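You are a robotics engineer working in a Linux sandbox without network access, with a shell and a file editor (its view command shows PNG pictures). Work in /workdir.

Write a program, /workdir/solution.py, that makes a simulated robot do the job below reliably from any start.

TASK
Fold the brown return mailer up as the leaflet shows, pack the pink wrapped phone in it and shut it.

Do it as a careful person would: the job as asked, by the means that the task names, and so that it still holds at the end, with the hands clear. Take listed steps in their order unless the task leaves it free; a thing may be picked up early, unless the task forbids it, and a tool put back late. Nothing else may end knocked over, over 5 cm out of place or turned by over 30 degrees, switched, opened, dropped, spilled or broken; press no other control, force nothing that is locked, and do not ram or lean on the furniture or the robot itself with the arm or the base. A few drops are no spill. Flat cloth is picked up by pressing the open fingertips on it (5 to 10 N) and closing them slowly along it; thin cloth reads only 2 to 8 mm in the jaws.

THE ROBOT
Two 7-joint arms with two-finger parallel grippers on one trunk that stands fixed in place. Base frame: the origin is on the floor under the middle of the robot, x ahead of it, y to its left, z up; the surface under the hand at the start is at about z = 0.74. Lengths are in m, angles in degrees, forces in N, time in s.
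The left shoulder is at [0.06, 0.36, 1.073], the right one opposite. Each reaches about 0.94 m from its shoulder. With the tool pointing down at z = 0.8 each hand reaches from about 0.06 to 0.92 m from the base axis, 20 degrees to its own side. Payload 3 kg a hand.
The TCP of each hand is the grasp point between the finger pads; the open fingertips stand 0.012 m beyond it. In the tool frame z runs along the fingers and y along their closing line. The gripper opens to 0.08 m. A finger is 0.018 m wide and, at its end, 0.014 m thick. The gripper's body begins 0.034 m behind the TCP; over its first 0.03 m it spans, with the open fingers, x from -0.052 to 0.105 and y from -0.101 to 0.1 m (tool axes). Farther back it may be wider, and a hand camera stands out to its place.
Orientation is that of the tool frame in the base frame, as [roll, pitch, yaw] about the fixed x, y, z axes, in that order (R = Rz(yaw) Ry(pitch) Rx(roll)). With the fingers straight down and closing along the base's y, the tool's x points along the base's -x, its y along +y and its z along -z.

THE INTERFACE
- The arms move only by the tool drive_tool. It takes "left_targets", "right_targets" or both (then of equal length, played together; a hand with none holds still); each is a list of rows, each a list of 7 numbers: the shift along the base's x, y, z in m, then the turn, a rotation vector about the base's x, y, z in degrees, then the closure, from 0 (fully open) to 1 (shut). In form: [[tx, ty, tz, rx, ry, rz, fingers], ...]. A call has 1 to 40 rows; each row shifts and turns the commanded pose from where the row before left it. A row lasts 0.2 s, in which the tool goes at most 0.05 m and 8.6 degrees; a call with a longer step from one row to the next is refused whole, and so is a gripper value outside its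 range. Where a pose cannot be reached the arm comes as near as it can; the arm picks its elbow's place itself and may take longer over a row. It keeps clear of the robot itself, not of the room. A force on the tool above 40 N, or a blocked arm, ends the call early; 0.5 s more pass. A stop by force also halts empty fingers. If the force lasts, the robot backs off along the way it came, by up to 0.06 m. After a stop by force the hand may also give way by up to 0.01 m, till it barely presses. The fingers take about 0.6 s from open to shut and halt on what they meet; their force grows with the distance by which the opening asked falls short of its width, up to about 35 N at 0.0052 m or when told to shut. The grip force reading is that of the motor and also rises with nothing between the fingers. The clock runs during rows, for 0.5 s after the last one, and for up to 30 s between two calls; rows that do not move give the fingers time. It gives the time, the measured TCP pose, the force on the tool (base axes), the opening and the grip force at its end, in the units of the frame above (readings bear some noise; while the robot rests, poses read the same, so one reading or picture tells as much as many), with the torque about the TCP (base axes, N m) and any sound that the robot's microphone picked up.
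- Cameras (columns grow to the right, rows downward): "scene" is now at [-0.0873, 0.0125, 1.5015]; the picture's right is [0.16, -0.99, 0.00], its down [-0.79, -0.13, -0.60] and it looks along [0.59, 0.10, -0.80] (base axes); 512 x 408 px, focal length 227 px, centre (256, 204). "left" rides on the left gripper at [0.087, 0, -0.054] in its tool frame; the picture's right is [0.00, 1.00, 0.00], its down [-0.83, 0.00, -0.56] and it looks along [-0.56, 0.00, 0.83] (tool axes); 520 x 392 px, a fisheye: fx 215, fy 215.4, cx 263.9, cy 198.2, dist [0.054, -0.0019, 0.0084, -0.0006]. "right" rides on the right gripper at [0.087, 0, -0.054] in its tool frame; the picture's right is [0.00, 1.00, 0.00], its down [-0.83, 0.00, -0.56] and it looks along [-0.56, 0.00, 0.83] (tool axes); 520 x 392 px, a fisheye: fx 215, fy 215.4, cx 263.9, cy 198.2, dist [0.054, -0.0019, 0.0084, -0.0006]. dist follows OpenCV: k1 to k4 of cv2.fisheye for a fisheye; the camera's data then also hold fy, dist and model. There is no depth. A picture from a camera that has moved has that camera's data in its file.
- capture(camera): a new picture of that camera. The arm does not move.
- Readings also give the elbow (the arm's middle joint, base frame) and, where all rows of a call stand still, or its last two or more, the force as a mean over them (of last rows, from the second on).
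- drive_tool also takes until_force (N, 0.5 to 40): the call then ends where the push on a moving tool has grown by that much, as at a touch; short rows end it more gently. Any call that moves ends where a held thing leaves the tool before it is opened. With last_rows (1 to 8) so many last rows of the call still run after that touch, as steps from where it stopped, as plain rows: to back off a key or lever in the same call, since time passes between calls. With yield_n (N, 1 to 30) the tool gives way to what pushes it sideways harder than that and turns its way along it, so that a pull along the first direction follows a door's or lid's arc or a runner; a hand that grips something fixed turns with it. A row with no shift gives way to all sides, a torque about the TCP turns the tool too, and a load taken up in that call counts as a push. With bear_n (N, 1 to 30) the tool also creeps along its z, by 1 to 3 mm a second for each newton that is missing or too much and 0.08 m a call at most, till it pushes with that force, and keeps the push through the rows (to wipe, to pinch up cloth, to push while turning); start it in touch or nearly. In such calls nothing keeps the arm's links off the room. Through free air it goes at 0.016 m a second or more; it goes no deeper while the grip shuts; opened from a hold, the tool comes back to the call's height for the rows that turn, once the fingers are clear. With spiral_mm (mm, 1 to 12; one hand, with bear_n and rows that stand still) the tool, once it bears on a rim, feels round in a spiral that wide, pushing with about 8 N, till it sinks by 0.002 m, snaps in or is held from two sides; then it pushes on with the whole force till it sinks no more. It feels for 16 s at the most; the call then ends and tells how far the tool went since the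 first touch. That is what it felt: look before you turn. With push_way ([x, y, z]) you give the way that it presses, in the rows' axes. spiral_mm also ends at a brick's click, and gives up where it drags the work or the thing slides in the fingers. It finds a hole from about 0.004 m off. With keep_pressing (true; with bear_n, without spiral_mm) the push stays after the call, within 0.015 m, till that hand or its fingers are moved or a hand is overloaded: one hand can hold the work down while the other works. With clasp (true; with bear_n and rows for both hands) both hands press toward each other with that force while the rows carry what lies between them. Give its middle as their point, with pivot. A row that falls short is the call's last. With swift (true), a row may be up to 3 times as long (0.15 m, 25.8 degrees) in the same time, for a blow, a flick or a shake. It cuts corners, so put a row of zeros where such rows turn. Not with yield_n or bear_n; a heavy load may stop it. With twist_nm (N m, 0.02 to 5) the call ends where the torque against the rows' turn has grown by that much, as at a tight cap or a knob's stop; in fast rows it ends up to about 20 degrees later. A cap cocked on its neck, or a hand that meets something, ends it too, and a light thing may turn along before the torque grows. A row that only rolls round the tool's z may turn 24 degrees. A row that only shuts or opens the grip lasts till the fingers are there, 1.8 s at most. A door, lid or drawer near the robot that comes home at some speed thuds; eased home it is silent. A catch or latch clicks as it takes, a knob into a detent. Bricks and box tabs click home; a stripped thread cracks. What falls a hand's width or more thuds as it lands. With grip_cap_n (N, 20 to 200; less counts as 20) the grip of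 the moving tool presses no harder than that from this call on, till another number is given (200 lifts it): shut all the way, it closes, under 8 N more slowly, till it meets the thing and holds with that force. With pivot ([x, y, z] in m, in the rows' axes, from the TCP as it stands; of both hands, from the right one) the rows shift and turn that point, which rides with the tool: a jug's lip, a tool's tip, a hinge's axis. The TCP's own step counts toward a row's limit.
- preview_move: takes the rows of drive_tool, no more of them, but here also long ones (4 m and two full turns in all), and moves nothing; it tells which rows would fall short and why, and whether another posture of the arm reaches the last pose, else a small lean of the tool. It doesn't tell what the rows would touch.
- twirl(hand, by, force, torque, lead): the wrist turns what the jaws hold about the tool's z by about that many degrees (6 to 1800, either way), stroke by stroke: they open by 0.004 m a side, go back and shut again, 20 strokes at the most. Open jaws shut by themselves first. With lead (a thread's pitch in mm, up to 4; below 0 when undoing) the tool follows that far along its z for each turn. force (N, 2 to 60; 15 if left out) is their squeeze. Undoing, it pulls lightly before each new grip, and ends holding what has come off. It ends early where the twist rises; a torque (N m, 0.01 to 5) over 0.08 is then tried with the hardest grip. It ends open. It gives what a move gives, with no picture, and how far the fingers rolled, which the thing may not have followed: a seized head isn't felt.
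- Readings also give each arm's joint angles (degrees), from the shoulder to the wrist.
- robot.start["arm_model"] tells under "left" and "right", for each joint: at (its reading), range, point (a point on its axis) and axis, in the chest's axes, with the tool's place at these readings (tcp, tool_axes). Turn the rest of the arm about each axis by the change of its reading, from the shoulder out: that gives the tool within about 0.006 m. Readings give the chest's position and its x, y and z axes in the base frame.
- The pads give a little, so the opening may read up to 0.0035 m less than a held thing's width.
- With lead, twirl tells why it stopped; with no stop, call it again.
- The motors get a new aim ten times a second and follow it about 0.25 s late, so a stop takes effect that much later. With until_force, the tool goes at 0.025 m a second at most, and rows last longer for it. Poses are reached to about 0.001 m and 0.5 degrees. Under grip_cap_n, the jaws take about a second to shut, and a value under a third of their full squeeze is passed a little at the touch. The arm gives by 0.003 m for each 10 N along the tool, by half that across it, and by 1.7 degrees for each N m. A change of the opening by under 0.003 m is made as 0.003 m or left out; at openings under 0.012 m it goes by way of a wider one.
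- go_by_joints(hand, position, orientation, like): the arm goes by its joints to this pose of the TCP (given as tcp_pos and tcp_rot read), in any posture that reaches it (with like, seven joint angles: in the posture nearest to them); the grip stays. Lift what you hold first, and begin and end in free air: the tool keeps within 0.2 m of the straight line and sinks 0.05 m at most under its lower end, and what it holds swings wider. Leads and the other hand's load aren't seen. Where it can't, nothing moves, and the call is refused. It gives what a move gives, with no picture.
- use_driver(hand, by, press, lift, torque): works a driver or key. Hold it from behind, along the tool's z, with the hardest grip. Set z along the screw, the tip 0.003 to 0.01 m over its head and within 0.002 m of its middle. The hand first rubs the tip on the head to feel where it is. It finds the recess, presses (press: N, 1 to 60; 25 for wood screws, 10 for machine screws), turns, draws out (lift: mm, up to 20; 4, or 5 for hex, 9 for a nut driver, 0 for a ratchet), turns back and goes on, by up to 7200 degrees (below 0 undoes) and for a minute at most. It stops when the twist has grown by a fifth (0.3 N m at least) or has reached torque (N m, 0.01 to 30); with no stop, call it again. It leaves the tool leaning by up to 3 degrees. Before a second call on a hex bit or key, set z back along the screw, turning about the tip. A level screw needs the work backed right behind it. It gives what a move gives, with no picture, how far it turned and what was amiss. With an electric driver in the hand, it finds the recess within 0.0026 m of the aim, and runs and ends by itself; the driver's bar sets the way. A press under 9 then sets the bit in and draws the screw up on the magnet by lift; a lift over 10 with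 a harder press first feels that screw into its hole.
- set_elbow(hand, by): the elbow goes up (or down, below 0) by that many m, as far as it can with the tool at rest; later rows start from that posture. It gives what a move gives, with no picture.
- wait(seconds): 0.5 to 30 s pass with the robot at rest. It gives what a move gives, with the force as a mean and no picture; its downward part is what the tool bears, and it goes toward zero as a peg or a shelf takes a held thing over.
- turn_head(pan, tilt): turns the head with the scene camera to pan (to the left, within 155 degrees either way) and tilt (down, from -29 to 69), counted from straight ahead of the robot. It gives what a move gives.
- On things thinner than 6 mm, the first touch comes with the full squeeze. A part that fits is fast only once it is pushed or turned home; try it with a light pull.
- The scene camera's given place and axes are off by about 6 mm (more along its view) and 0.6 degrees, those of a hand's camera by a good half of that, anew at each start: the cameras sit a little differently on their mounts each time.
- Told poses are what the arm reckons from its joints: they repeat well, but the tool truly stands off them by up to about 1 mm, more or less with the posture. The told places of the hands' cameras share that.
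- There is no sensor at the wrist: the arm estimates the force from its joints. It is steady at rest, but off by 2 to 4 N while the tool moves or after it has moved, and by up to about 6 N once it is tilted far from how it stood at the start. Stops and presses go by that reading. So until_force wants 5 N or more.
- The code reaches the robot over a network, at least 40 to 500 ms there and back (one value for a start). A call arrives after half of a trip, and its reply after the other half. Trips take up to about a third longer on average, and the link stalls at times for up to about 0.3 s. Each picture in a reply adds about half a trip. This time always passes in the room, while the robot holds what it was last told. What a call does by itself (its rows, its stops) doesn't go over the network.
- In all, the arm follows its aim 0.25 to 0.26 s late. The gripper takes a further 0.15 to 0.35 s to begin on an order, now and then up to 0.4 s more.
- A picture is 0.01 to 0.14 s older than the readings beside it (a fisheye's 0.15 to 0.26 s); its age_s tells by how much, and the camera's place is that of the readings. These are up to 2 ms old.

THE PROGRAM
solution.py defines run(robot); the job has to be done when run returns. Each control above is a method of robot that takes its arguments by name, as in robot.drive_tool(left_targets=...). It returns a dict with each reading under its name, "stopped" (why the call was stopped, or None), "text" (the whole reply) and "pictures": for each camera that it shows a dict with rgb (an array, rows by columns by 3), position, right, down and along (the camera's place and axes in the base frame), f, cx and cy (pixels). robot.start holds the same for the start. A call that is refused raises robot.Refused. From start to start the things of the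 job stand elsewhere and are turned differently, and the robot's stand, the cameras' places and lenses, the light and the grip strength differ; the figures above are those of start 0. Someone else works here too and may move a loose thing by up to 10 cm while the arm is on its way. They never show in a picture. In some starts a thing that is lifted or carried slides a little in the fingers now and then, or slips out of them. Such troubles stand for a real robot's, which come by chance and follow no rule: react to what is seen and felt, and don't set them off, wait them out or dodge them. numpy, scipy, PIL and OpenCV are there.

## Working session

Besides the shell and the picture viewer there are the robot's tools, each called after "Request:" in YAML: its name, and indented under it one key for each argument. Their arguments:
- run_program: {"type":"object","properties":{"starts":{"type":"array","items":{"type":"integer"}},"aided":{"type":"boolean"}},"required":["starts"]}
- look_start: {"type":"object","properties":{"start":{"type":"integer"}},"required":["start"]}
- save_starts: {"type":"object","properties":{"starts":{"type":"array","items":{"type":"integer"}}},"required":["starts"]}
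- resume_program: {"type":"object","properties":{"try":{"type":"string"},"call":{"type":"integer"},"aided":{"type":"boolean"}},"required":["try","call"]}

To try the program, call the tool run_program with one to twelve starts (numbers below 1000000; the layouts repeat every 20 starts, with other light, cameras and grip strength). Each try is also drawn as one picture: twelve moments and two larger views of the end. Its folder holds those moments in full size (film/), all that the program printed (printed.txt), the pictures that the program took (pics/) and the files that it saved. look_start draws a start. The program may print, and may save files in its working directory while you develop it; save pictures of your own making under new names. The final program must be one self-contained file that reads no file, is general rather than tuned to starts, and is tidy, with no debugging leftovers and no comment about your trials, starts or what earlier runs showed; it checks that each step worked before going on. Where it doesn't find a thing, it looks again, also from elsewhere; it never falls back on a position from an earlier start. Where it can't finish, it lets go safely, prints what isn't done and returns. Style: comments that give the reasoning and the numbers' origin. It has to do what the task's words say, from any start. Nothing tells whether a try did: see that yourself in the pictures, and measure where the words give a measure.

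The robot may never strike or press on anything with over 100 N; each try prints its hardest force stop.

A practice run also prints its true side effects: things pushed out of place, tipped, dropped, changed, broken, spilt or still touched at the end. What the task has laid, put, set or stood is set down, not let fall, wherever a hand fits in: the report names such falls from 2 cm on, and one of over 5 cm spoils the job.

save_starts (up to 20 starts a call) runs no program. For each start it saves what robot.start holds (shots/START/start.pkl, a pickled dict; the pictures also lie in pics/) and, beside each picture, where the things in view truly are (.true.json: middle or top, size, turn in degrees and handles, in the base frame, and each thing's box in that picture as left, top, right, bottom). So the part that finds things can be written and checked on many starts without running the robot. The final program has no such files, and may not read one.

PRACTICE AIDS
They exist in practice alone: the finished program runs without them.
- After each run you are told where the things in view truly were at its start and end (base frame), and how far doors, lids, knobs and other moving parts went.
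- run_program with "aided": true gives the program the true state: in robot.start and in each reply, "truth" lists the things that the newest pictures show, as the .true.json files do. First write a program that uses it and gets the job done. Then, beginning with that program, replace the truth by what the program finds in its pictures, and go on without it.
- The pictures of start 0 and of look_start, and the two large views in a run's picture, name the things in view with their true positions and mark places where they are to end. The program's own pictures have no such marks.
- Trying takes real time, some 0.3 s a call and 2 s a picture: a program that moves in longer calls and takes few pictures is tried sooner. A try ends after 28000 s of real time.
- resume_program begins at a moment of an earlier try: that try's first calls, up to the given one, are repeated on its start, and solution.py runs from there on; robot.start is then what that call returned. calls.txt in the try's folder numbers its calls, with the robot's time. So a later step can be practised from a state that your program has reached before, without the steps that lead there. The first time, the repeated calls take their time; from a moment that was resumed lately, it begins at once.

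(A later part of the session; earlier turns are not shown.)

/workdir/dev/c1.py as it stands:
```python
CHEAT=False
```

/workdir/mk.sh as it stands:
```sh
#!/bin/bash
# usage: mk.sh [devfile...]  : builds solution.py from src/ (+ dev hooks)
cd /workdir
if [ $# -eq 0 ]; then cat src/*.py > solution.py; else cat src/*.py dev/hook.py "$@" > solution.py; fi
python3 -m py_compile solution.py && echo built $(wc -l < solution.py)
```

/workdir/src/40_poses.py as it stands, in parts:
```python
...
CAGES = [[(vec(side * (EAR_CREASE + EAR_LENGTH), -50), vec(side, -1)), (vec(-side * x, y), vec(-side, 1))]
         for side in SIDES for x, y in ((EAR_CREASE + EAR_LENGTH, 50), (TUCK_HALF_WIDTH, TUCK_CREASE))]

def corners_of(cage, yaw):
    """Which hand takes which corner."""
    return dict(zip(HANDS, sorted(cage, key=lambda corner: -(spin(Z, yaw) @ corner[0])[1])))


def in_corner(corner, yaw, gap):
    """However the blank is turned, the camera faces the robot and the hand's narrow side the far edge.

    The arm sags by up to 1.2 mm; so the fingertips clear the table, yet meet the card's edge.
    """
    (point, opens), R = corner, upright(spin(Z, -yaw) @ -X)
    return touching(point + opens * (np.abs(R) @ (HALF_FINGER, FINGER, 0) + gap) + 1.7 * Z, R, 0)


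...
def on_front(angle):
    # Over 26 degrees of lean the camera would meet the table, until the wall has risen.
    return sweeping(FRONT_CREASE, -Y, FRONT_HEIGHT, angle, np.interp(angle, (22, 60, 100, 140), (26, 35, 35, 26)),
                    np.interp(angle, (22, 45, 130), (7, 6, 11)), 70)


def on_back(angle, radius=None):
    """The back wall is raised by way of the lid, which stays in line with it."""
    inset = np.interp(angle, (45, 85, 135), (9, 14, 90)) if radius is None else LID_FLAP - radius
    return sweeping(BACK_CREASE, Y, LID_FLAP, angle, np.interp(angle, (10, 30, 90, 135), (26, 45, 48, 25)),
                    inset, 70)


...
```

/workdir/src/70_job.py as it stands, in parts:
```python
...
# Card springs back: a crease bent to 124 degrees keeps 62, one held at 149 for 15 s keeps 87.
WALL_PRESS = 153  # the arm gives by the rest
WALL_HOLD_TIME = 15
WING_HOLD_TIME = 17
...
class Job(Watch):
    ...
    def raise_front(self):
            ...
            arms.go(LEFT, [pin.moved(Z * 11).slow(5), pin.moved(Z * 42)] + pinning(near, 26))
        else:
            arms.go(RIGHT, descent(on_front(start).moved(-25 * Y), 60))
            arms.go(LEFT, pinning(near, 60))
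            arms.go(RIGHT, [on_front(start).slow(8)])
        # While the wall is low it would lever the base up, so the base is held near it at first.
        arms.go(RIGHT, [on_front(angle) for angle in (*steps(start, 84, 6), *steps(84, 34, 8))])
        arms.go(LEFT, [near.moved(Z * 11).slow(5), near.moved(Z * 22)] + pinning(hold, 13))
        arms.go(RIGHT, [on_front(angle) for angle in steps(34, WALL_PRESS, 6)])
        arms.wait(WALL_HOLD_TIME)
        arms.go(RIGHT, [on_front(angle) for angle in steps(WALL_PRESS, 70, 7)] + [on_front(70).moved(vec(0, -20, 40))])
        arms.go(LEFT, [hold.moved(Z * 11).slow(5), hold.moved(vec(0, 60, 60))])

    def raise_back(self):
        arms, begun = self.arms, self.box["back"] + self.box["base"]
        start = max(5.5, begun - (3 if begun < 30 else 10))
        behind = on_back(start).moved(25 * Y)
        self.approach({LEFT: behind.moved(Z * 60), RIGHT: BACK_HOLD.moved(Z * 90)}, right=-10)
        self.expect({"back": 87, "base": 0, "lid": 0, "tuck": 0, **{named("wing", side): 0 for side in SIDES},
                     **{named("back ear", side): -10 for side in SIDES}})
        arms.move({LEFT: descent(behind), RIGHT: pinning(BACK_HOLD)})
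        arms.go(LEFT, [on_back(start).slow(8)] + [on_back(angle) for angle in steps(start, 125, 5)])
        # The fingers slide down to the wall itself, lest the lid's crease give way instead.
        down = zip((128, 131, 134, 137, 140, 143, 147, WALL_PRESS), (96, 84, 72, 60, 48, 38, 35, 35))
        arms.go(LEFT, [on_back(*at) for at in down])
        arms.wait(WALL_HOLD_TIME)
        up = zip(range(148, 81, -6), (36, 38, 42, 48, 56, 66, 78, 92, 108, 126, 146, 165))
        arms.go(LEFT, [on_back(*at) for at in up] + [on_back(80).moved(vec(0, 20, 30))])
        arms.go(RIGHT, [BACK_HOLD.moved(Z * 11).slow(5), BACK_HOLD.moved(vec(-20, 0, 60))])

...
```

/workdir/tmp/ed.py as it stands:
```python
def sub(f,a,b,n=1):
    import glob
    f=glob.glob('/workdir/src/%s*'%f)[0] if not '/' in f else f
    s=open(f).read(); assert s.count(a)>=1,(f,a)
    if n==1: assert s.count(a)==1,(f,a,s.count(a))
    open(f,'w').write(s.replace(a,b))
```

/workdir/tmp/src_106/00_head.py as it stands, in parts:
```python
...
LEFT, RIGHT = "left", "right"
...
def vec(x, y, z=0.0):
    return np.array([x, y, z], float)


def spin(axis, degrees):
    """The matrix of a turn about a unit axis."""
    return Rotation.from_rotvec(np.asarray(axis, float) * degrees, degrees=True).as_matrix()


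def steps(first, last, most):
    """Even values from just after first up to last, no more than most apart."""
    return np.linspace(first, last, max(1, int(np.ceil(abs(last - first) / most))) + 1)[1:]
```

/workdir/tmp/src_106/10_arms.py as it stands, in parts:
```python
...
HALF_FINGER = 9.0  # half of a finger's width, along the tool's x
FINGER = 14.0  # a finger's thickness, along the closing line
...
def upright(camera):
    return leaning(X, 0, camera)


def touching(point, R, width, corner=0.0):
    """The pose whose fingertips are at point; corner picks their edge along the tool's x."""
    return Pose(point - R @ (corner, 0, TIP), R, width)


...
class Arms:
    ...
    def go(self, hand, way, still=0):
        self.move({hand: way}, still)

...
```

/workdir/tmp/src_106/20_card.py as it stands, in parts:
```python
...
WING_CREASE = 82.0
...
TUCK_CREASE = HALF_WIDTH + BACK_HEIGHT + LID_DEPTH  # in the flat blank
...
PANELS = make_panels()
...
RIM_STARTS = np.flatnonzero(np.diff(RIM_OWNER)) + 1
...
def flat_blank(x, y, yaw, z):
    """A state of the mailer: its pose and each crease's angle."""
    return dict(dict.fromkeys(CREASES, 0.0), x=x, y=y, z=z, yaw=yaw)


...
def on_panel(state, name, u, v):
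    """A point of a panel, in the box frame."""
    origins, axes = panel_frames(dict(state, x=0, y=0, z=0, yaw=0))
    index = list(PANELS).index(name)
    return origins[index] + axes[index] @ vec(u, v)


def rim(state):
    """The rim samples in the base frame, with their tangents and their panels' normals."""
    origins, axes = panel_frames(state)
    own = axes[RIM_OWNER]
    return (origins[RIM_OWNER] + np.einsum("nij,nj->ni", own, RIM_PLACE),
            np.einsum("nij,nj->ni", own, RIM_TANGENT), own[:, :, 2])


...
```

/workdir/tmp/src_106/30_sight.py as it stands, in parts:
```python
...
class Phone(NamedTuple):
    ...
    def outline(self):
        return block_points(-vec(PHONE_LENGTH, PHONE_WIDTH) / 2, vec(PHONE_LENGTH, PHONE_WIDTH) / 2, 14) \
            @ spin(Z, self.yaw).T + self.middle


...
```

```bash
cd /workdir; export OMP_NUM_THREADS=1; cat > tmp/e1.py <<'E'
exec(open('tmp/ed.py').read())
sub('40','''    (point, opens), R = corner, upright(spin(Z, -yaw) @ -X)
    return touching(point + opens * (np.abs(R) @ (HALF_FINGER, FINGER, 0) + gap) + 1.7 * Z, R, 0)
''','''    (point, opens), R, size = corner, upright(spin(Z, -yaw) @ -X), vec(HALF_FINGER, FINGER)
    middle = point + opens * (np.abs(R) @ size + gap)
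    if point[1] == TUCK_CREASE:
        nearer = middle - np.outer(np.arange(0, 20, 0.25), Y)
        gaps = (np.abs((LEDGE * opens - nearer[:, None]) @ R) - size)[..., :2].max(2).min(1)
        middle = nearer[np.argmax(gaps <= gap)]
    return touching(middle + 1.7 * Z, R, 0)
''')
sub('40','''

def corners_of(cage, yaw):''','''# Beside the tuck flap the lid's edge is only 6 mm long; turned fingers go past it to the wing's.
LEDGE = np.vstack([vec(WING_CREASE, TUCK_CREASE), np.linspace(
    *(on_panel(flat_blank(0, 0, 0, 0), "wing +1", *PANELS["wing +1"].outline[i]) for i in (1, 2)), 70)])


def corners_of(cage, yaw):''')
sub('70','''        arms.go(RIGHT, [on_front(angle) for angle in steps(34, WALL_PRESS, 6)])
''','''        arms.go(RIGHT, [on_front(angle) for angle in (*steps(34, 134, 6), *steps(134, WALL_PRESS, 1.5))])
''')
sub('70','''        down = zip((128, 131, 134, 137, 140, 143, 147, WALL_PRESS), (96, 84, 72, 60, 48, 38, 35, 35))
        arms.go(LEFT, [on_back(*at) for at in down])
''','''        down = zip(range(128, 144, 3), (96, 84, 72, 60, 48, 38))
        arms.go(LEFT, [on_back(*at) for at in down] + [on_back(angle, 35) for angle in steps(143, WALL_PRESS, 1.5)])
''')
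sub('70','''WALL_PRESS = 153  # the arm gives by the rest
''','''WALL_PRESS = 153  # the arm gives by the rest; a crease stiffens past 135, so that part goes slowly
''')
E
python3 tmp/e1.py; cat > tmp/t1.py <<'E'
exec(open('/workdir/dev/off.py').read())
print(LEDGE[[0,1,-1]])
img=np.full((600,1500,3),255,np.uint8)
for k,yaw in enumerate((0,10,25,45,70,-25)):
    def px(p): return np.round(np.column_stack([(p[:,0]-55)*3.3+k*250,600-(p[:,1]-130)*3.3])).astype(np.int32)
    sub=np.full_like(img,255)
    for o in np.split(rim(flat_blank(0,0,0,0))[0],RIM_STARTS): cv2.polylines(sub,[px(o)],True,(0,0,0))
    p=in_corner(CAGES[3][1],yaw,1); c=np.array([vec(a,b) for a,b in((9,14),(9,-14),(-9,-14),(-9,14))])@p.R.T+p.p
    cv2.polylines(sub,[px(c)],True,(0,0,255)); img[:,k*250:(k+1)*250]=sub[:,k*250:(k+1)*250]
    print(yaw,p.p,in_corner(CAGES[1][1],-yaw,1).p)
cv2.imwrite('tmp/v.png',img[230:520])
E
python3 tmp/t1.py
```

```text
[[ 82.  196.3   0. ]
 [ 82.  189.5   1.5]
 [116.  177.5   1.5]]
0 [ 86.  211.3  14.1] [-86.  211.3  14.1]
10 [ 88.3 210.4  14.1] [-88.3 210.4  14.1]
25 [ 91.1 208.5  14.1] [-91.1 208.5  14.1]
45 [ 93.3 206.1  14.1] [-93.3 206.1  14.1]
70 [ 93.2 209.   14.1] [-93.2 209.   14.1]
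-25 [ 91.1 204.8  14.1] [-91.1 204.8  14.1]
```

View /workdir/tmp/v.png

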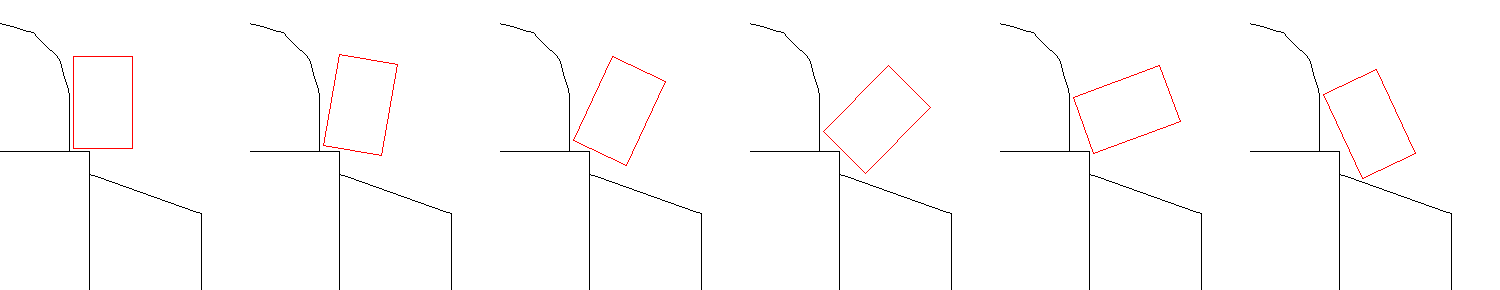

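```bash
cd /workdir; ./mk.sh dev/job.py dev/c1.py
```

```text
built 2152
```

Request:
run_program:
  starts: [41,43,44,45,46,48,53]
  aided: true

```text
start 41: the program ran to its end; ended at 930 s after 536 calls; force stops 0; side effects: none; picture: runs/108_start41/film.png
truly, at the start (base frame, m): brown return mailer middle [0.461, 0.094, 0.741], turned 118.0 degrees; pink wrapped phone middle [0.529, -0.228, 0.751], turned 158.0 degrees; brown return mailer inside top [0.458, 0.092, 0.743], turned 118.0 degrees; brown return mailer front wall middle [0.526, 0.129, 0.741], turned to 0.0 degrees (shut 90.0, open 0.0); brown return mailer right front ear middle [0.472, 0.227, 0.741], turned to -0.0 degrees (shut 90.0, open 0.0); red front shell middle [0.564, -0.368, 0.751], turned -90.0 degrees; leaflet middle [0.807, 0.046, 0.873], turned -95.0 degrees; brown return mailer left front ear middle [0.578, 0.03, 0.741], turned to -0.0 degrees (shut 90.0, open 0.0); green keypad board middle [0.564, -0.453, 0.754], turned -90.0 degrees; brown return mailer right outer wall middle [0.406, 0.196, 0.741], turned to -0.0 degrees (shut 90.0, open 0.0); brown return mailer right wall top middle [0.393, 0.218, 0.741], turned to 0.0 degrees (shut 90.0, open 0.0); white keypad middle [0.424, -0.368, 0.756], turned -90.0 degrees; brown return mailer right inner wall middle [0.382, 0.24, 0.741], turned to 0.0 degrees (shut 90.0, open 0.0); large parts board middle [0.506, -0.454, 0.746], turned -90.0 degrees; brown return mailer left outer wall middle [0.516, -0.008, 0.741], turned to -0.0 degrees (shut 90.0, open 0.0); brown return mailer left wall top middle [0.529, -0.031, 0.741], turned to -0.0 degrees (shut 90.0, open 0.0)
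truly, at the end (base frame, m): brown return mailer inside top [0.426, 0.089, 0.743], turned -90.0 degrees; brown return mailer right wall top middle [0.422, -0.002, 0.787], turned to 89.1 degrees (shut 90.0, open 0.0); brown return mailer left wall top middle [0.422, 0.179, 0.787], turned to 89.9 degrees (shut 90.0, open 0.0); brown return mailer right outer wall middle [0.422, -0.005, 0.764], turned to 89.4 degrees (shut 90.0, open 0.0); brown return mailer left outer wall middle [0.422, 0.182, 0.764], turned to 89.4 degrees (shut 90.0, open 0.0); brown return mailer right inner wall middle [0.422, 0.002, 0.765], turned to 90.0 degrees (shut 90.0, open 0.0); brown return mailer left lid wing middle [0.422, 0.167, 0.769], turned to 103.3 degrees (shut 90.0, open 0.0); brown return mailer left inner wall middle [0.422, 0.175, 0.765], turned to 89.2 degrees (shut 90.0, open 0.0); brown return mailer lid middle [0.423, 0.089, 0.784], turned to 91.5 degrees (shut 90.0, open 0.0); brown return mailer front wall middle [0.37, 0.089, 0.764], turned to 89.4 degrees (shut 90.0, open 0.0); brown return mailer back wall middle [0.473, 0.089, 0.764], turned to 91.2 degrees (shut 90.0, open 0.0); white keypad middle [0.424, -0.368, 0.756], turned -90.0 degrees; red front shell middle [0.564, -0.368, 0.751], turned -90.0 degrees; leaflet middle [0.807, 0.046, 0.873], turned -95.0 degrees; small display middle [0.424, -0.453, 0.755], turned -90.0 degrees
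truly, parts that move: brown return mailer front wall turns from 90 (shut) to 0 (open) degrees: 0 at the start, 0 to 145.4 on the way, 89.4 at the end; brown return mailer right front ear turns from 90 (shut) to 0 (open) degrees: -0 at the start, -26.3 to 167 on the way, 89.4 at the end; brown return mailer left front ear turns from 90 (shut) to 0 (open) degrees: -0 at the start, -26.3 to 167.8 on the way, 89.4 at the end; brown return mailer right outer wall turns from 90 (shut) to 0 (open) degrees: -0 at the start, -0 to 90.6 on the way, 89.4 at the end; brown return mailer right wall top turns from 90 (shut) to 0 (open) degrees: 0 at the start, 0 to 99.1 on the way, 89.1 at the end; brown return mailer right inner wall turns from 90 (shut) to 0 (open) degrees: 0 at the start, 0 to 100.6 on the way, 90 at the end; brown return mailer left outer wall turns from 90 (shut) to 0 (open) degrees: -0 at the start, -0.5 to 90.6 on the way, 89.4 at the end; brown return mailer left wall top turns from 90 (shut) to 0 (open) degrees: -0 at the start, -0.2 to 99.4 on the way, 89.9 at the end
  spots ['460,110', '485,60', '430,90'] tab 739.9,740.1
 2:n55 461,94,118   ; 2:n78 496,43,53   ; 2:n105 456,117,4   ; 3:n129 456,120,3   fwall=87/87 Rfear=2/-12; 4:n159 456,120,3   bwall=89/88 Rfear=2/-12; 5:n183 485,59,-90   Rfear=1/-12; 6:n219 486,59,-90   ; 7:n256 486,59,-90   ; 8:n300 484,58,-90   Rtop=90/90; 9:n350 482,60,-89   Ltop=90/90; 10:n395 480,60,-90   ; 11:n421 428,90,-90   ; 12:n452 427,93,-93   ; 13:n485 428,91,-91   tuck=60/62; 14:n518 420,89,-90   lid=78/78; 14:n536 423,89,-90   lid=90/92 Rwing=98/144;DONE

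start 43: the program ran to its end; ended at 886 s after 502 calls; force stops 0; side effects: none; picture: runs/108_start43/film.png
truly, at the start (base frame, m): brown return mailer middle [0.469, 0.141, 0.741], turned -39.0 degrees; pink wrapped phone middle [0.502, -0.094, 0.751], turned 8.0 degrees; brown return mailer inside top [0.472, 0.144, 0.743], turned -39.0 degrees; red front shell middle [0.564, -0.218, 0.751], turned -90.0 degrees; brown return mailer left lid wing middle [0.488, 0.317, 0.741], turned to 0.0 degrees (shut 90.0, open 0.0); brown return mailer tuck flap middle [0.606, 0.307, 0.741], turned to -0.0 degrees (shut 90.0, open 0.0); brown return mailer lid middle [0.562, 0.254, 0.741], turned to -0.0 degrees (shut 90.0, open 0.0); brown return mailer left back ear middle [0.429, 0.268, 0.741], turned to 0.0 degrees (shut 90.0, open 0.0); white keypad middle [0.424, -0.218, 0.756], turned -90.0 degrees; brown return mailer back wall middle [0.516, 0.198, 0.741], turned to -0.0 degrees (shut 90.0, open 0.0); green keypad board middle [0.564, -0.303, 0.754], turned -90.0 degrees; brown return mailer right front ear middle [0.51, 0.013, 0.741], turned to -0.0 degrees (shut 90.0, open 0.0); brown return mailer right inner wall middle [0.599, 0.035, 0.741], turned to 0.0 degrees (shut 90.0, open 0.0); large parts board middle [0.506, -0.304, 0.746], turned -90.0 degrees; brown return mailer right lid wing middle [0.639, 0.193, 0.741], turned to 0.0 degrees (shut 90.0, open 0.0); brown return mailer right wall top middle [0.579, 0.051, 0.741], turned to 0.0 degrees (shut 90.0, open 0.0)
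truly, at the end (base frame, m): brown return mailer right wall top middle [0.428, 0.027, 0.787], turned to 87.1 degrees (shut 90.0, open 0.0); brown return mailer left wall top middle [0.424, 0.208, 0.786], turned to 93.1 degrees (shut 90.0, open 0.0); brown return mailer right outer wall middle [0.428, 0.024, 0.764], turned to 89.4 degrees (shut 90.0, open 0.0); brown return mailer right lid wing middle [0.427, 0.039, 0.769], turned to 103.3 degrees (shut 90.0, open 0.0); brown return mailer right inner wall middle [0.428, 0.031, 0.765], turned to 92.0 degrees (shut 90.0, open 0.0); brown return mailer left outer wall middle [0.424, 0.211, 0.764], turned to 89.4 degrees (shut 90.0, open 0.0); brown return mailer left lid wing middle [0.424, 0.196, 0.769], turned to 103.3 degrees (shut 90.0, open 0.0); brown return mailer left inner wall middle [0.424, 0.204, 0.764], turned to 85.9 degrees (shut 90.0, open 0.0); brown return mailer lid middle [0.426, 0.118, 0.785], turned to 90.5 degrees (shut 90.0, open 0.0); brown return mailer back wall middle [0.477, 0.119, 0.764], turned to 91.6 degrees (shut 90.0, open 0.0); brown return mailer front wall middle [0.374, 0.117, 0.764], turned to 88.9 degrees (shut 90.0, open 0.0); white keypad middle [0.424, -0.218, 0.756], turned -90.0 degrees; red front shell middle [0.564, -0.218, 0.751], turned -90.0 degrees; small display middle [0.424, -0.303, 0.755], turned -90.0 degrees; large parts board middle [0.506, -0.304, 0.746], turned -90.0 degrees; green keypad board middle [0.564, -0.303, 0.754], turned -90.0 degrees
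truly, parts that move: brown return mailer left lid wing turns from 90 (shut) to 0 (open) degrees: 0 at the start, -0.4 to 172 on the way, 103.3 at the end; brown return mailer tuck flap turns from 90 (shut) to 0 (open) degrees: -0 at the start, -0.3 to 119.4 on the way, 89 at the end; brown return mailer lid turns from 90 (shut) to 0 (open) degrees: -0 at the start, -64.9 to 90.5 on the way, 90.5 at the end; brown return mailer left back ear turns from 90 (shut) to 0 (open) degrees: 0 at the start, -25.1 to 162.2 on the way, 89.4 at the end; brown return mailer back wall turns from 90 (shut) to 0 (open) degrees: -0 at the start, -0 to 146.6 on the way, 91.6 at the end; brown return mailer right front ear turns from 90 (shut) to 0 (open) degrees: -0 at the start, -27.8 to 169.5 on the way, 89.4 at the end; brown return mailer right inner wall turns from 90 (shut) to 0 (open) degrees: 0 at the start, 0 to 108.1 on the way, 92 at the end; brown return mailer right lid wing turns from 90 (shut) to 0 (open) degrees: 0 at the start, -0.1 to 172 on the way, 103.3 at the end
  spots ['460,110', '465,190', '430,120'] tab 739.9,740.2
 2:n53 469,141,-39   ; 2:n77 485,135,-25   ; 2:n100 462,110,1   ; 3:n128 462,113,1   fwall=86/87 Rfear=4/-13; 4:n157 462,113,1   bwall=87/87 Rfear=4/-13; 5:n181 468,191,-90   Rfear=4/-13; 6:n218 468,190,-90   ; 7:n249 468,190,-90   ; 8:n301 467,190,-90   Rtop=90/87; 9:n348 465,190,-90 err -2.3,1.0,0.3  Ltop=90/94; 10:n379 463,190,-89   ; 11:n404 428,121,-90   ; 12:n437 429,123,-93   ; 13:n469 433,120,-90   tuck=61/61; 14:n502 425,118,-89   lid=92/90;DONE

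start 44: the program ran to its end; ended at 881 s after 479 calls; force stops 0; side effects: none; picture: runs/108_start44/film.png
truly, at the start (base frame, m): brown return mailer middle [0.565, 0.133, 0.741], turned 35.0 degrees; pink wrapped phone middle [0.482, -0.133, 0.751], turned 158.0 degrees; brown return mailer inside top [0.563, 0.136, 0.743], turned 35.0 degrees; red front shell middle [0.564, -0.268, 0.751], turned -90.0 degrees; brown return mailer left front ear middle [0.515, 0.009, 0.741], turned to -0.0 degrees (shut 90.0, open 0.0); brown return mailer right lid wing middle [0.559, 0.311, 0.741], turned to 0.0 degrees (shut 90.0, open 0.0); brown return mailer right back ear middle [0.614, 0.257, 0.741], turned to 0.0 degrees (shut 90.0, open 0.0); white keypad middle [0.424, -0.268, 0.756], turned -90.0 degrees; brown return mailer right wall top middle [0.681, 0.215, 0.741], turned to 0.0 degrees (shut 90.0, open 0.0); brown return mailer right inner wall middle [0.701, 0.229, 0.741], turned to 0.0 degrees (shut 90.0, open 0.0); brown return mailer right outer wall middle [0.66, 0.2, 0.741], turned to -0.0 degrees (shut 90.0, open 0.0); brown return mailer left inner wall middle [0.429, 0.037, 0.741], turned to 0.0 degrees (shut 90.0, open 0.0); brown return mailer left wall top middle [0.449, 0.051, 0.741], turned to 0.0 degrees (shut 90.0, open 0.0); brown return mailer left outer wall middle [0.47, 0.066, 0.741], turned to -0.0 degrees (shut 90.0, open 0.0); brown return mailer lid middle [0.481, 0.253, 0.741], turned to -0.0 degrees (shut 90.0, open 0.0); brown return mailer back wall middle [0.522, 0.194, 0.741], turned to -0.0 degrees (shut 90.0, open 0.0)
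truly, at the end (base frame, m): brown return mailer left wall top middle [0.43, 0.183, 0.786], turned to 91.6 degrees (shut 90.0, open 0.0); brown return mailer right wall top middle [0.432, 0.002, 0.786], turned to 90.9 degrees (shut 90.0, open 0.0); brown return mailer left outer wall middle [0.43, 0.186, 0.764], turned to 89.4 degrees (shut 90.0, open 0.0); brown return mailer right outer wall middle [0.432, -0.001, 0.764], turned to 89.4 degrees (shut 90.0, open 0.0); brown return mailer left lid wing middle [0.429, 0.171, 0.769], turned to 103.3 degrees (shut 90.0, open 0.0); brown return mailer right lid wing middle [0.431, 0.014, 0.769], turned to 103.3 degrees (shut 90.0, open 0.0); brown return mailer left inner wall middle [0.43, 0.179, 0.765], turned to 87.5 degrees (shut 90.0, open 0.0); brown return mailer right inner wall middle [0.432, 0.006, 0.765], turned to 88.2 degrees (shut 90.0, open 0.0); brown return mailer lid middle [0.431, 0.092, 0.784], turned to 91.1 degrees (shut 90.0, open 0.0); brown return mailer back wall middle [0.482, 0.093, 0.764], turned to 91.5 degrees (shut 90.0, open 0.0); brown return mailer front wall middle [0.379, 0.092, 0.764], turned to 89.0 degrees (shut 90.0, open 0.0); white keypad middle [0.424, -0.268, 0.756], turned -90.0 degrees; red front shell middle [0.564, -0.268, 0.751], turned -90.0 degrees; small display middle [0.424, -0.353, 0.755], turned -90.0 degrees; large parts board middle [0.507, -0.353, 0.746], turned -90.0 degrees; green keypad board middle [0.564, -0.353, 0.754], turned -90.0 degrees
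truly, parts that move: brown return mailer left front ear turns from 90 (shut) to 0 (open) degrees: -0 at the start, -19.5 to 166.1 on the way, 89.4 at the end; brown return mailer right lid wing turns from 90 (shut) to 0 (open) degrees: 0 at the start, -0.3 to 172 on the way, 103.3 at the end; brown return mailer right back ear turns from 90 (shut) to 0 (open) degrees: 0 at the start, -26.9 to 161.8 on the way, 89.4 at the end; brown return mailer right wall top turns from 90 (shut) to 0 (open) degrees: 0 at the start, 0 to 98.8 on the way, 90.9 at the end; brown return mailer right inner wall turns from 90 (shut) to 0 (open) degrees: 0 at the start, 0 to 105.2 on the way, 88.2 at the end; brown return mailer right outer wall turns from 90 (shut) to 0 (open) degrees: -0 at the start, -0 to 90.6 on the way, 89.4 at the end; brown return mailer left inner wall turns from 90 (shut) to 0 (open) degrees: 0 at the start, 0 to 108.8 on the way, 87.5 at the end; brown return mailer left wall top turns from 90 (shut) to 0 (open) degrees: 0 at the start, -0.2 to 99.3 on the way, 91.6 at the end
  spots ['460,110', '475,140', '430,90'] tab 740.0,740.8
 2:n54 565,132,35   ; 2:n79 462,109,1   ; 3:n105 464,116,1   fwall=82/85; 4:n137 464,115,0   bwall=90/88; 5:n162 477,138,-90   ; 6:n200 478,138,-89   ; 7:n231 478,138,-89   ; 8:n277 478,138,-90   Rtop=90/91; 9:n325 475,137,-89 err -1.6,-2.1,-0.2  Ltop=90/92;  glance -1.6,-2.1,-0.2 -> -1.9,-2.3,-0.1; 10:n356 474,137,-89   ; 11:n381 429,91,-90 err -0.8,-2.4,0.0  ; 12:n412 433,94,-93   ; 13:n445 437,90,-90   tuck=62/62; 14:n479 432,90,-89   lid=89/91;DONE

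start 45: the program ran to its end; ended at 940 s after 539 calls; force stops 0; side effects: none; picture: runs/108_start45/film.png
truly, at the start (base frame, m): brown return mailer middle [0.392, 0.106, 0.741], turned -113.0 degrees; pink wrapped phone middle [0.368, -0.133, 0.751], turned 164.0 degrees; brown return mailer inside top [0.396, 0.104, 0.743], turned -113.0 degrees; red front shell middle [0.514, -0.368, 0.751], turned -90.0 degrees; brown return mailer right lid wing middle [0.491, -0.041, 0.741], turned to 0.0 degrees (shut 90.0, open 0.0); brown return mailer left inner wall middle [0.456, 0.26, 0.741], turned to 0.0 degrees (shut 90.0, open 0.0); brown return mailer left back ear middle [0.502, 0.181, 0.741], turned to 0.0 degrees (shut 90.0, open 0.0); brown return mailer left wall top middle [0.447, 0.237, 0.741], turned to 0.0 degrees (shut 90.0, open 0.0); green keypad board middle [0.514, -0.453, 0.754], turned -90.0 degrees; brown return mailer left lid wing middle [0.566, 0.139, 0.741], turned to 0.0 degrees (shut 90.0, open 0.0); brown return mailer tuck flap middle [0.59, 0.023, 0.741], turned to -0.0 degrees (shut 90.0, open 0.0); brown return mailer left outer wall middle [0.437, 0.213, 0.741], turned to -0.0 degrees (shut 90.0, open 0.0); white keypad middle [0.374, -0.368, 0.756], turned -90.0 degrees; brown return mailer right back ear middle [0.416, -0.025, 0.741], turned to 0.0 degrees (shut 90.0, open 0.0); tape dispenser middle [0.86, -0.28, 0.776], turned -98.0 degrees; brown return mailer lid middle [0.527, 0.049, 0.741], turned to -0.0 degrees (shut 90.0, open 0.0)
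truly, at the end (base frame, m): brown return mailer right wall top middle [0.433, -0.004, 0.786], turned to 93.2 degrees (shut 90.0, open 0.0); brown return mailer left wall top middle [0.431, 0.177, 0.786], turned to 93.8 degrees (shut 90.0, open 0.0); brown return mailer right outer wall middle [0.433, -0.007, 0.764], turned to 89.4 degrees (shut 90.0, open 0.0); brown return mailer right lid wing middle [0.432, 0.008, 0.769], turned to 103.3 degrees (shut 90.0, open 0.0); brown return mailer right inner wall middle [0.433, 0.0, 0.764], turned to 85.9 degrees (shut 90.0, open 0.0); brown return mailer left outer wall middle [0.431, 0.18, 0.764], turned to 89.4 degrees (shut 90.0, open 0.0); brown return mailer left lid wing middle [0.431, 0.165, 0.769], turned to 103.3 degrees (shut 90.0, open 0.0); brown return mailer left inner wall middle [0.432, 0.173, 0.764], turned to 85.3 degrees (shut 90.0, open 0.0); brown return mailer lid middle [0.433, 0.086, 0.784], turned to 91.1 degrees (shut 90.0, open 0.0); brown return mailer back wall middle [0.483, 0.087, 0.764], turned to 91.5 degrees (shut 90.0, open 0.0); brown return mailer front wall middle [0.38, 0.086, 0.764], turned to 89.0 degrees (shut 90.0, open 0.0); white keypad middle [0.374, -0.368, 0.756], turned -90.0 degrees; red front shell middle [0.514, -0.368, 0.751], turned -90.0 degrees; leaflet middle [0.772, 0.07, 0.873], turned -77.0 degrees; magnifying glass middle [0.81, 0.41, 0.749], turned -173.0 degrees; small display middle [0.374, -0.453, 0.755], turned -90.0 degrees
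truly, parts that move: brown return mailer right lid wing turns from 90 (shut) to 0 (open) degrees: 0 at the start, 0 to 172 on the way, 103.3 at the end; brown return mailer left inner wall turns from 90 (shut) to 0 (open) degrees: 0 at the start, 0 to 110.8 on the way, 85.3 at the end; brown return mailer left back ear turns from 90 (shut) to 0 (open) degrees: 0 at the start, -27.4 to 164.4 on the way, 89.4 at the end; brown return mailer left wall top turns from 90 (shut) to 0 (open) degrees: 0 at the start, -0.2 to 99.3 on the way, 93.8 at the end; brown return mailer left lid wing turns from 90 (shut) to 0 (open) degrees: 0 at the start, -0.3 to 172 on the way, 103.3 at the end; brown return mailer tuck flap turns from 90 (shut) to 0 (open) degrees: -0 at the start, -0.1 to 117.6 on the way, 88.3 at the end; brown return mailer left outer wall turns from 90 (shut) to 0 (open) degrees: -0 at the start, -0.4 to 90.6 on the way, 89.4 at the end; brown return mailer right back ear turns from 90 (shut) to 0 (open) degrees: 0 at the start, -27.4 to 163.6 on the way, 89.4 at the end
  spots ['450,110', '485,80', '430,90'] tab 740.0,740.0
 2:n50 392,106,-113   ; 2:n80 458,20,-8   ; 2:n105 451,108,0   ; 3:n134 450,112,-0   fwall=86/87; 4:n165 451,111,-0   bwall=87/88; 5:n190 489,80,-90   ; 6:n227 489,80,-90   ; 7:n264 489,80,-90   ; 8:n309 490,80,-90   Rtop=90/93; 9:n358 488,80,-90   Ltop=90/94;Trying again to pack the phone: the phone is not in the jaws
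 10:n382 488,79,-90   ; 10:n418 489,79,-90   ; 11:n442 430,90,-90   ; 12:n473 433,92,-93   ; 13:n506 436,90,-90   tuck=60/60; 14:n539 433,86,-89   lid=91/91;DONE

start 46: the program ran to its end; ended at 984 s after 493 calls; force stops 0; side effects: none; picture: runs/108_start46/film.png
truly, at the start (base frame, m): brown return mailer middle [0.395, 0.112, 0.741], turned -115.0 degrees; pink wrapped phone middle [0.407, -0.13, 0.751], turned 29.0 degrees; brown return mailer inside top [0.399, 0.11, 0.743], turned -115.0 degrees; brown return mailer left outer wall middle [0.444, 0.217, 0.741], turned to -0.0 degrees (shut 90.0, open 0.0); brown return mailer left wall top middle [0.454, 0.241, 0.741], turned to 0.0 degrees (shut 90.0, open 0.0); brown return mailer left inner wall middle [0.465, 0.263, 0.741], turned to 0.0 degrees (shut 90.0, open 0.0); brown return mailer left back ear middle [0.508, 0.183, 0.741], turned to 0.0 degrees (shut 90.0, open 0.0); brown return mailer left front ear middle [0.376, 0.244, 0.741], turned to -0.0 degrees (shut 90.0, open 0.0); brown return mailer left lid wing middle [0.57, 0.139, 0.741], turned to 0.0 degrees (shut 90.0, open 0.0); brown return mailer back wall middle [0.463, 0.081, 0.741], turned to -0.0 degrees (shut 90.0, open 0.0); red front shell middle [0.464, -0.268, 0.751], turned -90.0 degrees; brown return mailer front wall middle [0.328, 0.142, 0.741], turned to 0.0 degrees (shut 90.0, open 0.0); brown return mailer lid middle [0.528, 0.051, 0.741], turned to -0.0 degrees (shut 90.0, open 0.0); green keypad board middle [0.464, -0.353, 0.754], turned -90.0 degrees; leaflet middle [0.776, 0.213, 0.873], turned -90.0 degrees; brown return mailer right lid wing middle [0.489, -0.039, 0.741], turned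 to 0.0 degrees (shut 90.0, open 0.0)
truly, at the end (base frame, m): brown return mailer right wall top middle [0.426, 0.001, 0.787], turned to 88.8 degrees (shut 90.0, open 0.0); brown return mailer left wall top middle [0.424, 0.181, 0.786], turned to 92.8 degrees (shut 90.0, open 0.0); brown return mailer right outer wall middle [0.427, -0.003, 0.764], turned to 89.4 degrees (shut 90.0, open 0.0); brown return mailer right lid wing middle [0.425, 0.013, 0.77], turned to 103.3 degrees (shut 90.0, open 0.0); brown return mailer left outer wall middle [0.424, 0.185, 0.764], turned to 89.4 degrees (shut 90.0, open 0.0); brown return mailer left lid wing middle [0.423, 0.169, 0.77], turned to 103.3 degrees (shut 90.0, open 0.0); brown return mailer right inner wall middle [0.426, 0.005, 0.765], turned to 90.3 degrees (shut 90.0, open 0.0); brown return mailer left inner wall middle [0.424, 0.177, 0.764], turned to 86.2 degrees (shut 90.0, open 0.0); brown return mailer lid middle [0.425, 0.091, 0.785], turned to 90.1 degrees (shut 90.0, open 0.0); brown return mailer back wall middle [0.476, 0.092, 0.764], turned to 91.5 degrees (shut 90.0, open 0.0); brown return mailer front wall middle [0.373, 0.09, 0.764], turned to 88.9 degrees (shut 90.0, open 0.0); red front shell middle [0.464, -0.268, 0.751], turned -90.0 degrees; white keypad middle [0.324, -0.268, 0.756], turned -90.0 degrees; green keypad board middle [0.464, -0.353, 0.754], turned -90.0 degrees; leaflet middle [0.776, 0.213, 0.873], turned -90.0 degrees; large parts board middle [0.407, -0.353, 0.746], turned -90.0 degrees
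truly, parts that move: brown return mailer left outer wall turns from 90 (shut) to 0 (open) degrees: -0 at the start, -0.7 to 90.6 on the way, 89.4 at the end; brown return mailer left wall top turns from 90 (shut) to 0 (open) degrees: 0 at the start, -0.3 to 99.4 on the way, 92.8 at the end; brown return mailer left inner wall turns from 90 (shut) to 0 (open) degrees: 0 at the start, 0 to 107.6 on the way, 86.2 at the end; brown return mailer left back ear turns from 90 (shut) to 0 (open) degrees: 0 at the start, -29.5 to 165.4 on the way, 89.4 at the end; brown return mailer left front ear turns from 90 (shut) to 0 (open) degrees: -0 at the start, -26 to 164.4 on the way, 89.4 at the end; brown return mailer left lid wing turns from 90 (shut) to 0 (open) degrees: 0 at the start, -0.3 to 172 on the way, 103.3 at the end; brown return mailer back wall turns from 90 (shut) to 0 (open) degrees: -0 at the start, -0 to 148.4 on the way, 91.5 at the end; brown return mailer front wall turns from 90 (shut) to 0 (open) degrees: 0 at the start, 0 to 145.3 on the way, 88.9 at the end
  spots ['450,110', '475,140', '430,90'] tab 740.2,740.2
 2:n52 396,111,-115   ; 2:n78 459,39,-24   ; 2:n99 451,107,0   ; 3:n128 451,110,0   fwall=87/87; 4:n158 452,110,-0   bwall=89/88; 5:n183 476,139,-90   ; 6:n221 477,139,-90   ; 7:n254 477,139,-90   ; 8:n297 477,138,-90   Rtop=90/89; 9:n338 475,139,-90   Ltop=90/93; 10:n369 474,139,-90   ; 11:n395 429,90,-90   ; 12:n427 430,93,-93   ; 13:n460 433,91,-90   tuck=61/62; 14:n493 425,90,-89   lid=91/90;DONE

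start 48: the program ran to its end; ended at 877 s after 525 calls; force stops 0; side effects: none; picture: runs/108_start48/film.png
truly, at the start (base frame, m): brown return mailer middle [0.449, 0.175, 0.741], turned -54.0 degrees; pink wrapped phone middle [0.614, -0.053, 0.751], turned 10.0 degrees; brown return mailer inside top [0.453, 0.178, 0.743], turned -54.0 degrees; brown return mailer left lid wing middle [0.513, 0.341, 0.741], turned to 0.0 degrees (shut 90.0, open 0.0); brown return mailer left back ear middle [0.443, 0.308, 0.741], turned to 0.0 degrees (shut 90.0, open 0.0); red front shell middle [0.564, -0.268, 0.751], turned -90.0 degrees; brown return mailer lid middle [0.568, 0.261, 0.741], turned to -0.0 degrees (shut 90.0, open 0.0); brown return mailer tuck flap middle [0.624, 0.301, 0.741], turned to -0.0 degrees (shut 90.0, open 0.0); brown return mailer left inner wall middle [0.352, 0.311, 0.741], turned to 0.0 degrees (shut 90.0, open 0.0); brown return mailer left wall top middle [0.367, 0.29, 0.741], turned to 0.0 degrees (shut 90.0, open 0.0); brown return mailer left outer wall middle [0.382, 0.269, 0.741], turned to -0.0 degrees (shut 90.0, open 0.0); brown return mailer back wall middle [0.51, 0.219, 0.741], turned to -0.0 degrees (shut 90.0, open 0.0); brown return mailer right inner wall middle [0.547, 0.04, 0.741], turned to 0.0 degrees (shut 90.0, open 0.0); brown return mailer right wall top middle [0.532, 0.06, 0.741], turned to 0.0 degrees (shut 90.0, open 0.0); green keypad board middle [0.564, -0.353, 0.754], turned -90.0 degrees; white keypad middle [0.424, -0.268, 0.756], turned -90.0 degrees
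truly, at the end (base frame, m): brown return mailer right wall top middle [0.428, 0.0, 0.787], turned to 88.1 degrees (shut 90.0, open 0.0); brown return mailer left wall top middle [0.426, 0.181, 0.787], turned to 90.1 degrees (shut 90.0, open 0.0); brown return mailer right outer wall middle [0.428, -0.003, 0.764], turned to 89.4 degrees (shut 90.0, open 0.0); brown return mailer left outer wall middle [0.426, 0.184, 0.764], turned to 89.4 degrees (shut 90.0, open 0.0); brown return mailer right lid wing middle [0.427, 0.012, 0.769], turned to 103.3 degrees (shut 90.0, open 0.0); brown return mailer right inner wall middle [0.428, 0.004, 0.765], turned to 91.0 degrees (shut 90.0, open 0.0); brown return mailer left lid wing middle [0.425, 0.169, 0.769], turned to 103.3 degrees (shut 90.0, open 0.0); brown return mailer left inner wall middle [0.426, 0.177, 0.765], turned to 89.0 degrees (shut 90.0, open 0.0); brown return mailer lid middle [0.427, 0.09, 0.784], turned to 91.1 degrees (shut 90.0, open 0.0); brown return mailer back wall middle [0.478, 0.091, 0.764], turned to 91.5 degrees (shut 90.0, open 0.0); brown return mailer front wall middle [0.375, 0.09, 0.764], turned to 89.0 degrees (shut 90.0, open 0.0); white keypad middle [0.424, -0.268, 0.756], turned -90.0 degrees; red front shell middle [0.564, -0.268, 0.751], turned -90.0 degrees; small display middle [0.424, -0.353, 0.755], turned -90.0 degrees; large parts board middle [0.507, -0.353, 0.746], turned -90.0 degrees; green keypad board middle [0.564, -0.353, 0.754], turned -90.0 degrees
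truly, parts that move: brown return mailer left lid wing turns from 90 (shut) to 0 (open) degrees: 0 at the start, -0.5 to 172 on the way, 103.3 at the end; brown return mailer left back ear turns from 90 (shut) to 0 (open) degrees: 0 at the start, -24.9 to 160.3 on the way, 89.4 at the end; brown return mailer lid turns from 90 (shut) to 0 (open) degrees: -0 at the start, -63.4 to 91.1 on the way, 91.1 at the end; brown return mailer tuck flap turns from 90 (shut) to 0 (open) degrees: -0 at the start, -0.3 to 117.4 on the way, 88.3 at the end; brown return mailer left inner wall turns from 90 (shut) to 0 (open) degrees: 0 at the start, 0 to 111.2 on the way, 89 at the end; brown return mailer left wall top turns from 90 (shut) to 0 (open) degrees: 0 at the start, -0.2 to 99.2 on the way, 90.1 at the end; brown return mailer left outer wall turns from 90 (shut) to 0 (open) degrees: -0 at the start, -0.5 to 90.6 on the way, 89.4 at the end; brown return mailer back wall turns from 90 (shut) to 0 (open) degrees: -0 at the start, -0 to 146.5 on the way, 91.5 at the end
  spots ['460,110', '475,140', '430,90'] tab 739.9,740.2
 2:n52 449,175,-54   ; 2:n77 476,164,-26   ; 2:n101 460,114,-0   ; 3:n130 460,116,-0   fwall=86/87 Rfear=4/-14; 4:n162 461,116,-0   bwall=87/87 Rfear=4/-14; 5:n187 478,141,-90   Rfear=4/-14; 6:n225 478,140,-90   ; 7:n256 478,140,-90   ; 8:n309 478,139,-90   Rtop=90/88; 9:n356 475,140,-89 err -2.7,0.2,-0.3  Ltop=90/90; 10:n403 473,140,-89 err -2.8,0.3,-0.2  ; 11:n428 429,91,-90   ; 12:n459 429,94,-93   ; 13:n492 432,91,-90   tuck=59/61; 14:n525 424,90,-89 err -2.7,0.4,-0.4  lid=93/91;DONE

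start 53: the program ran to its end; ended at 1050 s after 529 calls; force stops 1, the hardest at 40 N; side effects: none; picture: runs/108_start53/film.png
truly, at the start (base frame, m): brown return mailer middle [0.504, 0.242, 0.741], turned -57.0 degrees; pink wrapped phone middle [0.4, -0.144, 0.751], turned 35.0 degrees; brown return mailer inside top [0.507, 0.244, 0.743], turned -57.0 degrees; brown return mailer left back ear middle [0.504, 0.376, 0.741], turned to 0.0 degrees (shut 90.0, open 0.0); brown return mailer left outer wall middle [0.441, 0.34, 0.741], turned to -0.0 degrees (shut 90.0, open 0.0); brown return mailer left wall top middle [0.427, 0.361, 0.741], turned to 0.0 degrees (shut 90.0, open 0.0); brown return mailer left inner wall middle [0.413, 0.382, 0.741], turned to 0.0 degrees (shut 90.0, open 0.0); brown return mailer left lid wing middle [0.575, 0.405, 0.741], turned to 0.0 degrees (shut 90.0, open 0.0); brown return mailer back wall middle [0.566, 0.283, 0.741], turned to -0.0 degrees (shut 90.0, open 0.0); brown return mailer left front ear middle [0.382, 0.297, 0.741], turned to -0.0 degrees (shut 90.0, open 0.0); brown return mailer lid middle [0.627, 0.322, 0.741], turned to -0.0 degrees (shut 90.0, open 0.0); brown return mailer front wall middle [0.442, 0.202, 0.741], turned to 0.0 degrees (shut 90.0, open 0.0); brown return mailer tuck flap middle [0.685, 0.359, 0.741], turned to -0.0 degrees (shut 90.0, open 0.0); brown return mailer right back ear middle [0.626, 0.188, 0.741], turned to 0.0 degrees (shut 90.0, open 0.0); brown return mailer right lid wing middle [0.681, 0.241, 0.741], turned to 0.0 degrees (shut 90.0, open 0.0); brown return mailer right outer wall middle [0.567, 0.145, 0.741], turned to -0.0 degrees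 (shut 90.0, open 0.0)
truly, at the end (base frame, m): brown return mailer right wall top middle [0.435, -0.002, 0.787], turned to 88.8 degrees (shut 90.0, open 0.0); brown return mailer left wall top middle [0.429, 0.179, 0.786], turned to 91.6 degrees (shut 90.0, open 0.0); brown return mailer right outer wall middle [0.435, -0.005, 0.764], turned to 89.4 degrees (shut 90.0, open 0.0); brown return mailer left outer wall middle [0.429, 0.182, 0.764], turned to 89.4 degrees (shut 90.0, open 0.0); brown return mailer right lid wing middle [0.434, 0.01, 0.769], turned to 103.3 degrees (shut 90.0, open 0.0); brown return mailer right inner wall middle [0.434, 0.002, 0.765], turned to 90.3 degrees (shut 90.0, open 0.0); brown return mailer left lid wing middle [0.428, 0.167, 0.769], turned to 103.3 degrees (shut 90.0, open 0.0); brown return mailer left inner wall middle [0.429, 0.175, 0.765], turned to 87.5 degrees (shut 90.0, open 0.0); brown return mailer lid middle [0.432, 0.088, 0.784], turned to 91.1 degrees (shut 90.0, open 0.0); brown return mailer back wall middle [0.482, 0.09, 0.764], turned to 91.6 degrees (shut 90.0, open 0.0); brown return mailer front wall middle [0.38, 0.087, 0.764], turned to 89.0 degrees (shut 90.0, open 0.0); white keypad middle [0.424, -0.318, 0.756], turned -90.0 degrees; red front shell middle [0.564, -0.318, 0.751], turned -90.0 degrees; small display middle [0.424, -0.403, 0.755], turned -90.0 degrees; large parts board middle [0.507, -0.403, 0.746], turned -90.0 degrees; green keypad board middle [0.564, -0.403, 0.754], turned -90.0 degrees
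truly, parts that move: brown return mailer left back ear turns from 90 (shut) to 0 (open) degrees: 0 at the start, -30.9 to 166.5 on the way, 89.4 at the end; brown return mailer left outer wall turns from 90 (shut) to 0 (open) degrees: -0 at the start, -0.5 to 90.6 on the way, 89.4 at the end; brown return mailer left wall top turns from 90 (shut) to 0 (open) degrees: 0 at the start, -0.2 to 99.2 on the way, 91.6 at the end; brown return mailer left inner wall turns from 90 (shut) to 0 (open) degrees: 0 at the start, 0 to 98.8 on the way, 87.5 at the end; brown return mailer left lid wing turns from 90 (shut) to 0 (open) degrees: 0 at the start, -0.3 to 172 on the way, 103.3 at the end; brown return mailer back wall turns from 90 (shut) to 0 (open) degrees: -0 at the start, -0 to 148.8 on the way, 91.6 at the end; brown return mailer left front ear turns from 90 (shut) to 0 (open) degrees: -0 at the start, -24.7 to 165.7 on the way, 89.4 at the end; brown return mailer lid turns from 90 (shut) to 0 (open) degrees: -0 at the start, -61.4 to 91.1 on the way, 91.1 at the end
  spots ['460,110', '485,90', '430,90'] tab 738.6,740.2
 2:n53 504,243,-57   ; 2:n78 517,194,-22   ; 2:n99 459,117,1   ; 3:n126 459,129,0   fwall=1/0;Trying again to raise the front wall: stopped in row 19 (left hand): the force on the tool passed its limit at 40 N (the readings are from after the stop); the commanded pose is now the measured one
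 3:n147 457,137,0   fwall=7/7; 3:n171 457,140,0   fwall=86/86; 4:n199 458,140,0   bwall=88/89; 5:n223 488,92,-90   ; 6:n261 489,92,-90   ; 7:n292 489,92,-90   ; 8:n336 489,92,-91   Rtop=90/89; 9:n376 488,93,-90   Ltop=90/92; 10:n407 488,94,-90   ; 11:n431 429,90,-90   ; 12:n462 432,92,-92   ; 13:n495 436,89,-89   tuck=60/61; 14:n529 430,89,-88   lid=92/91;DONE
```

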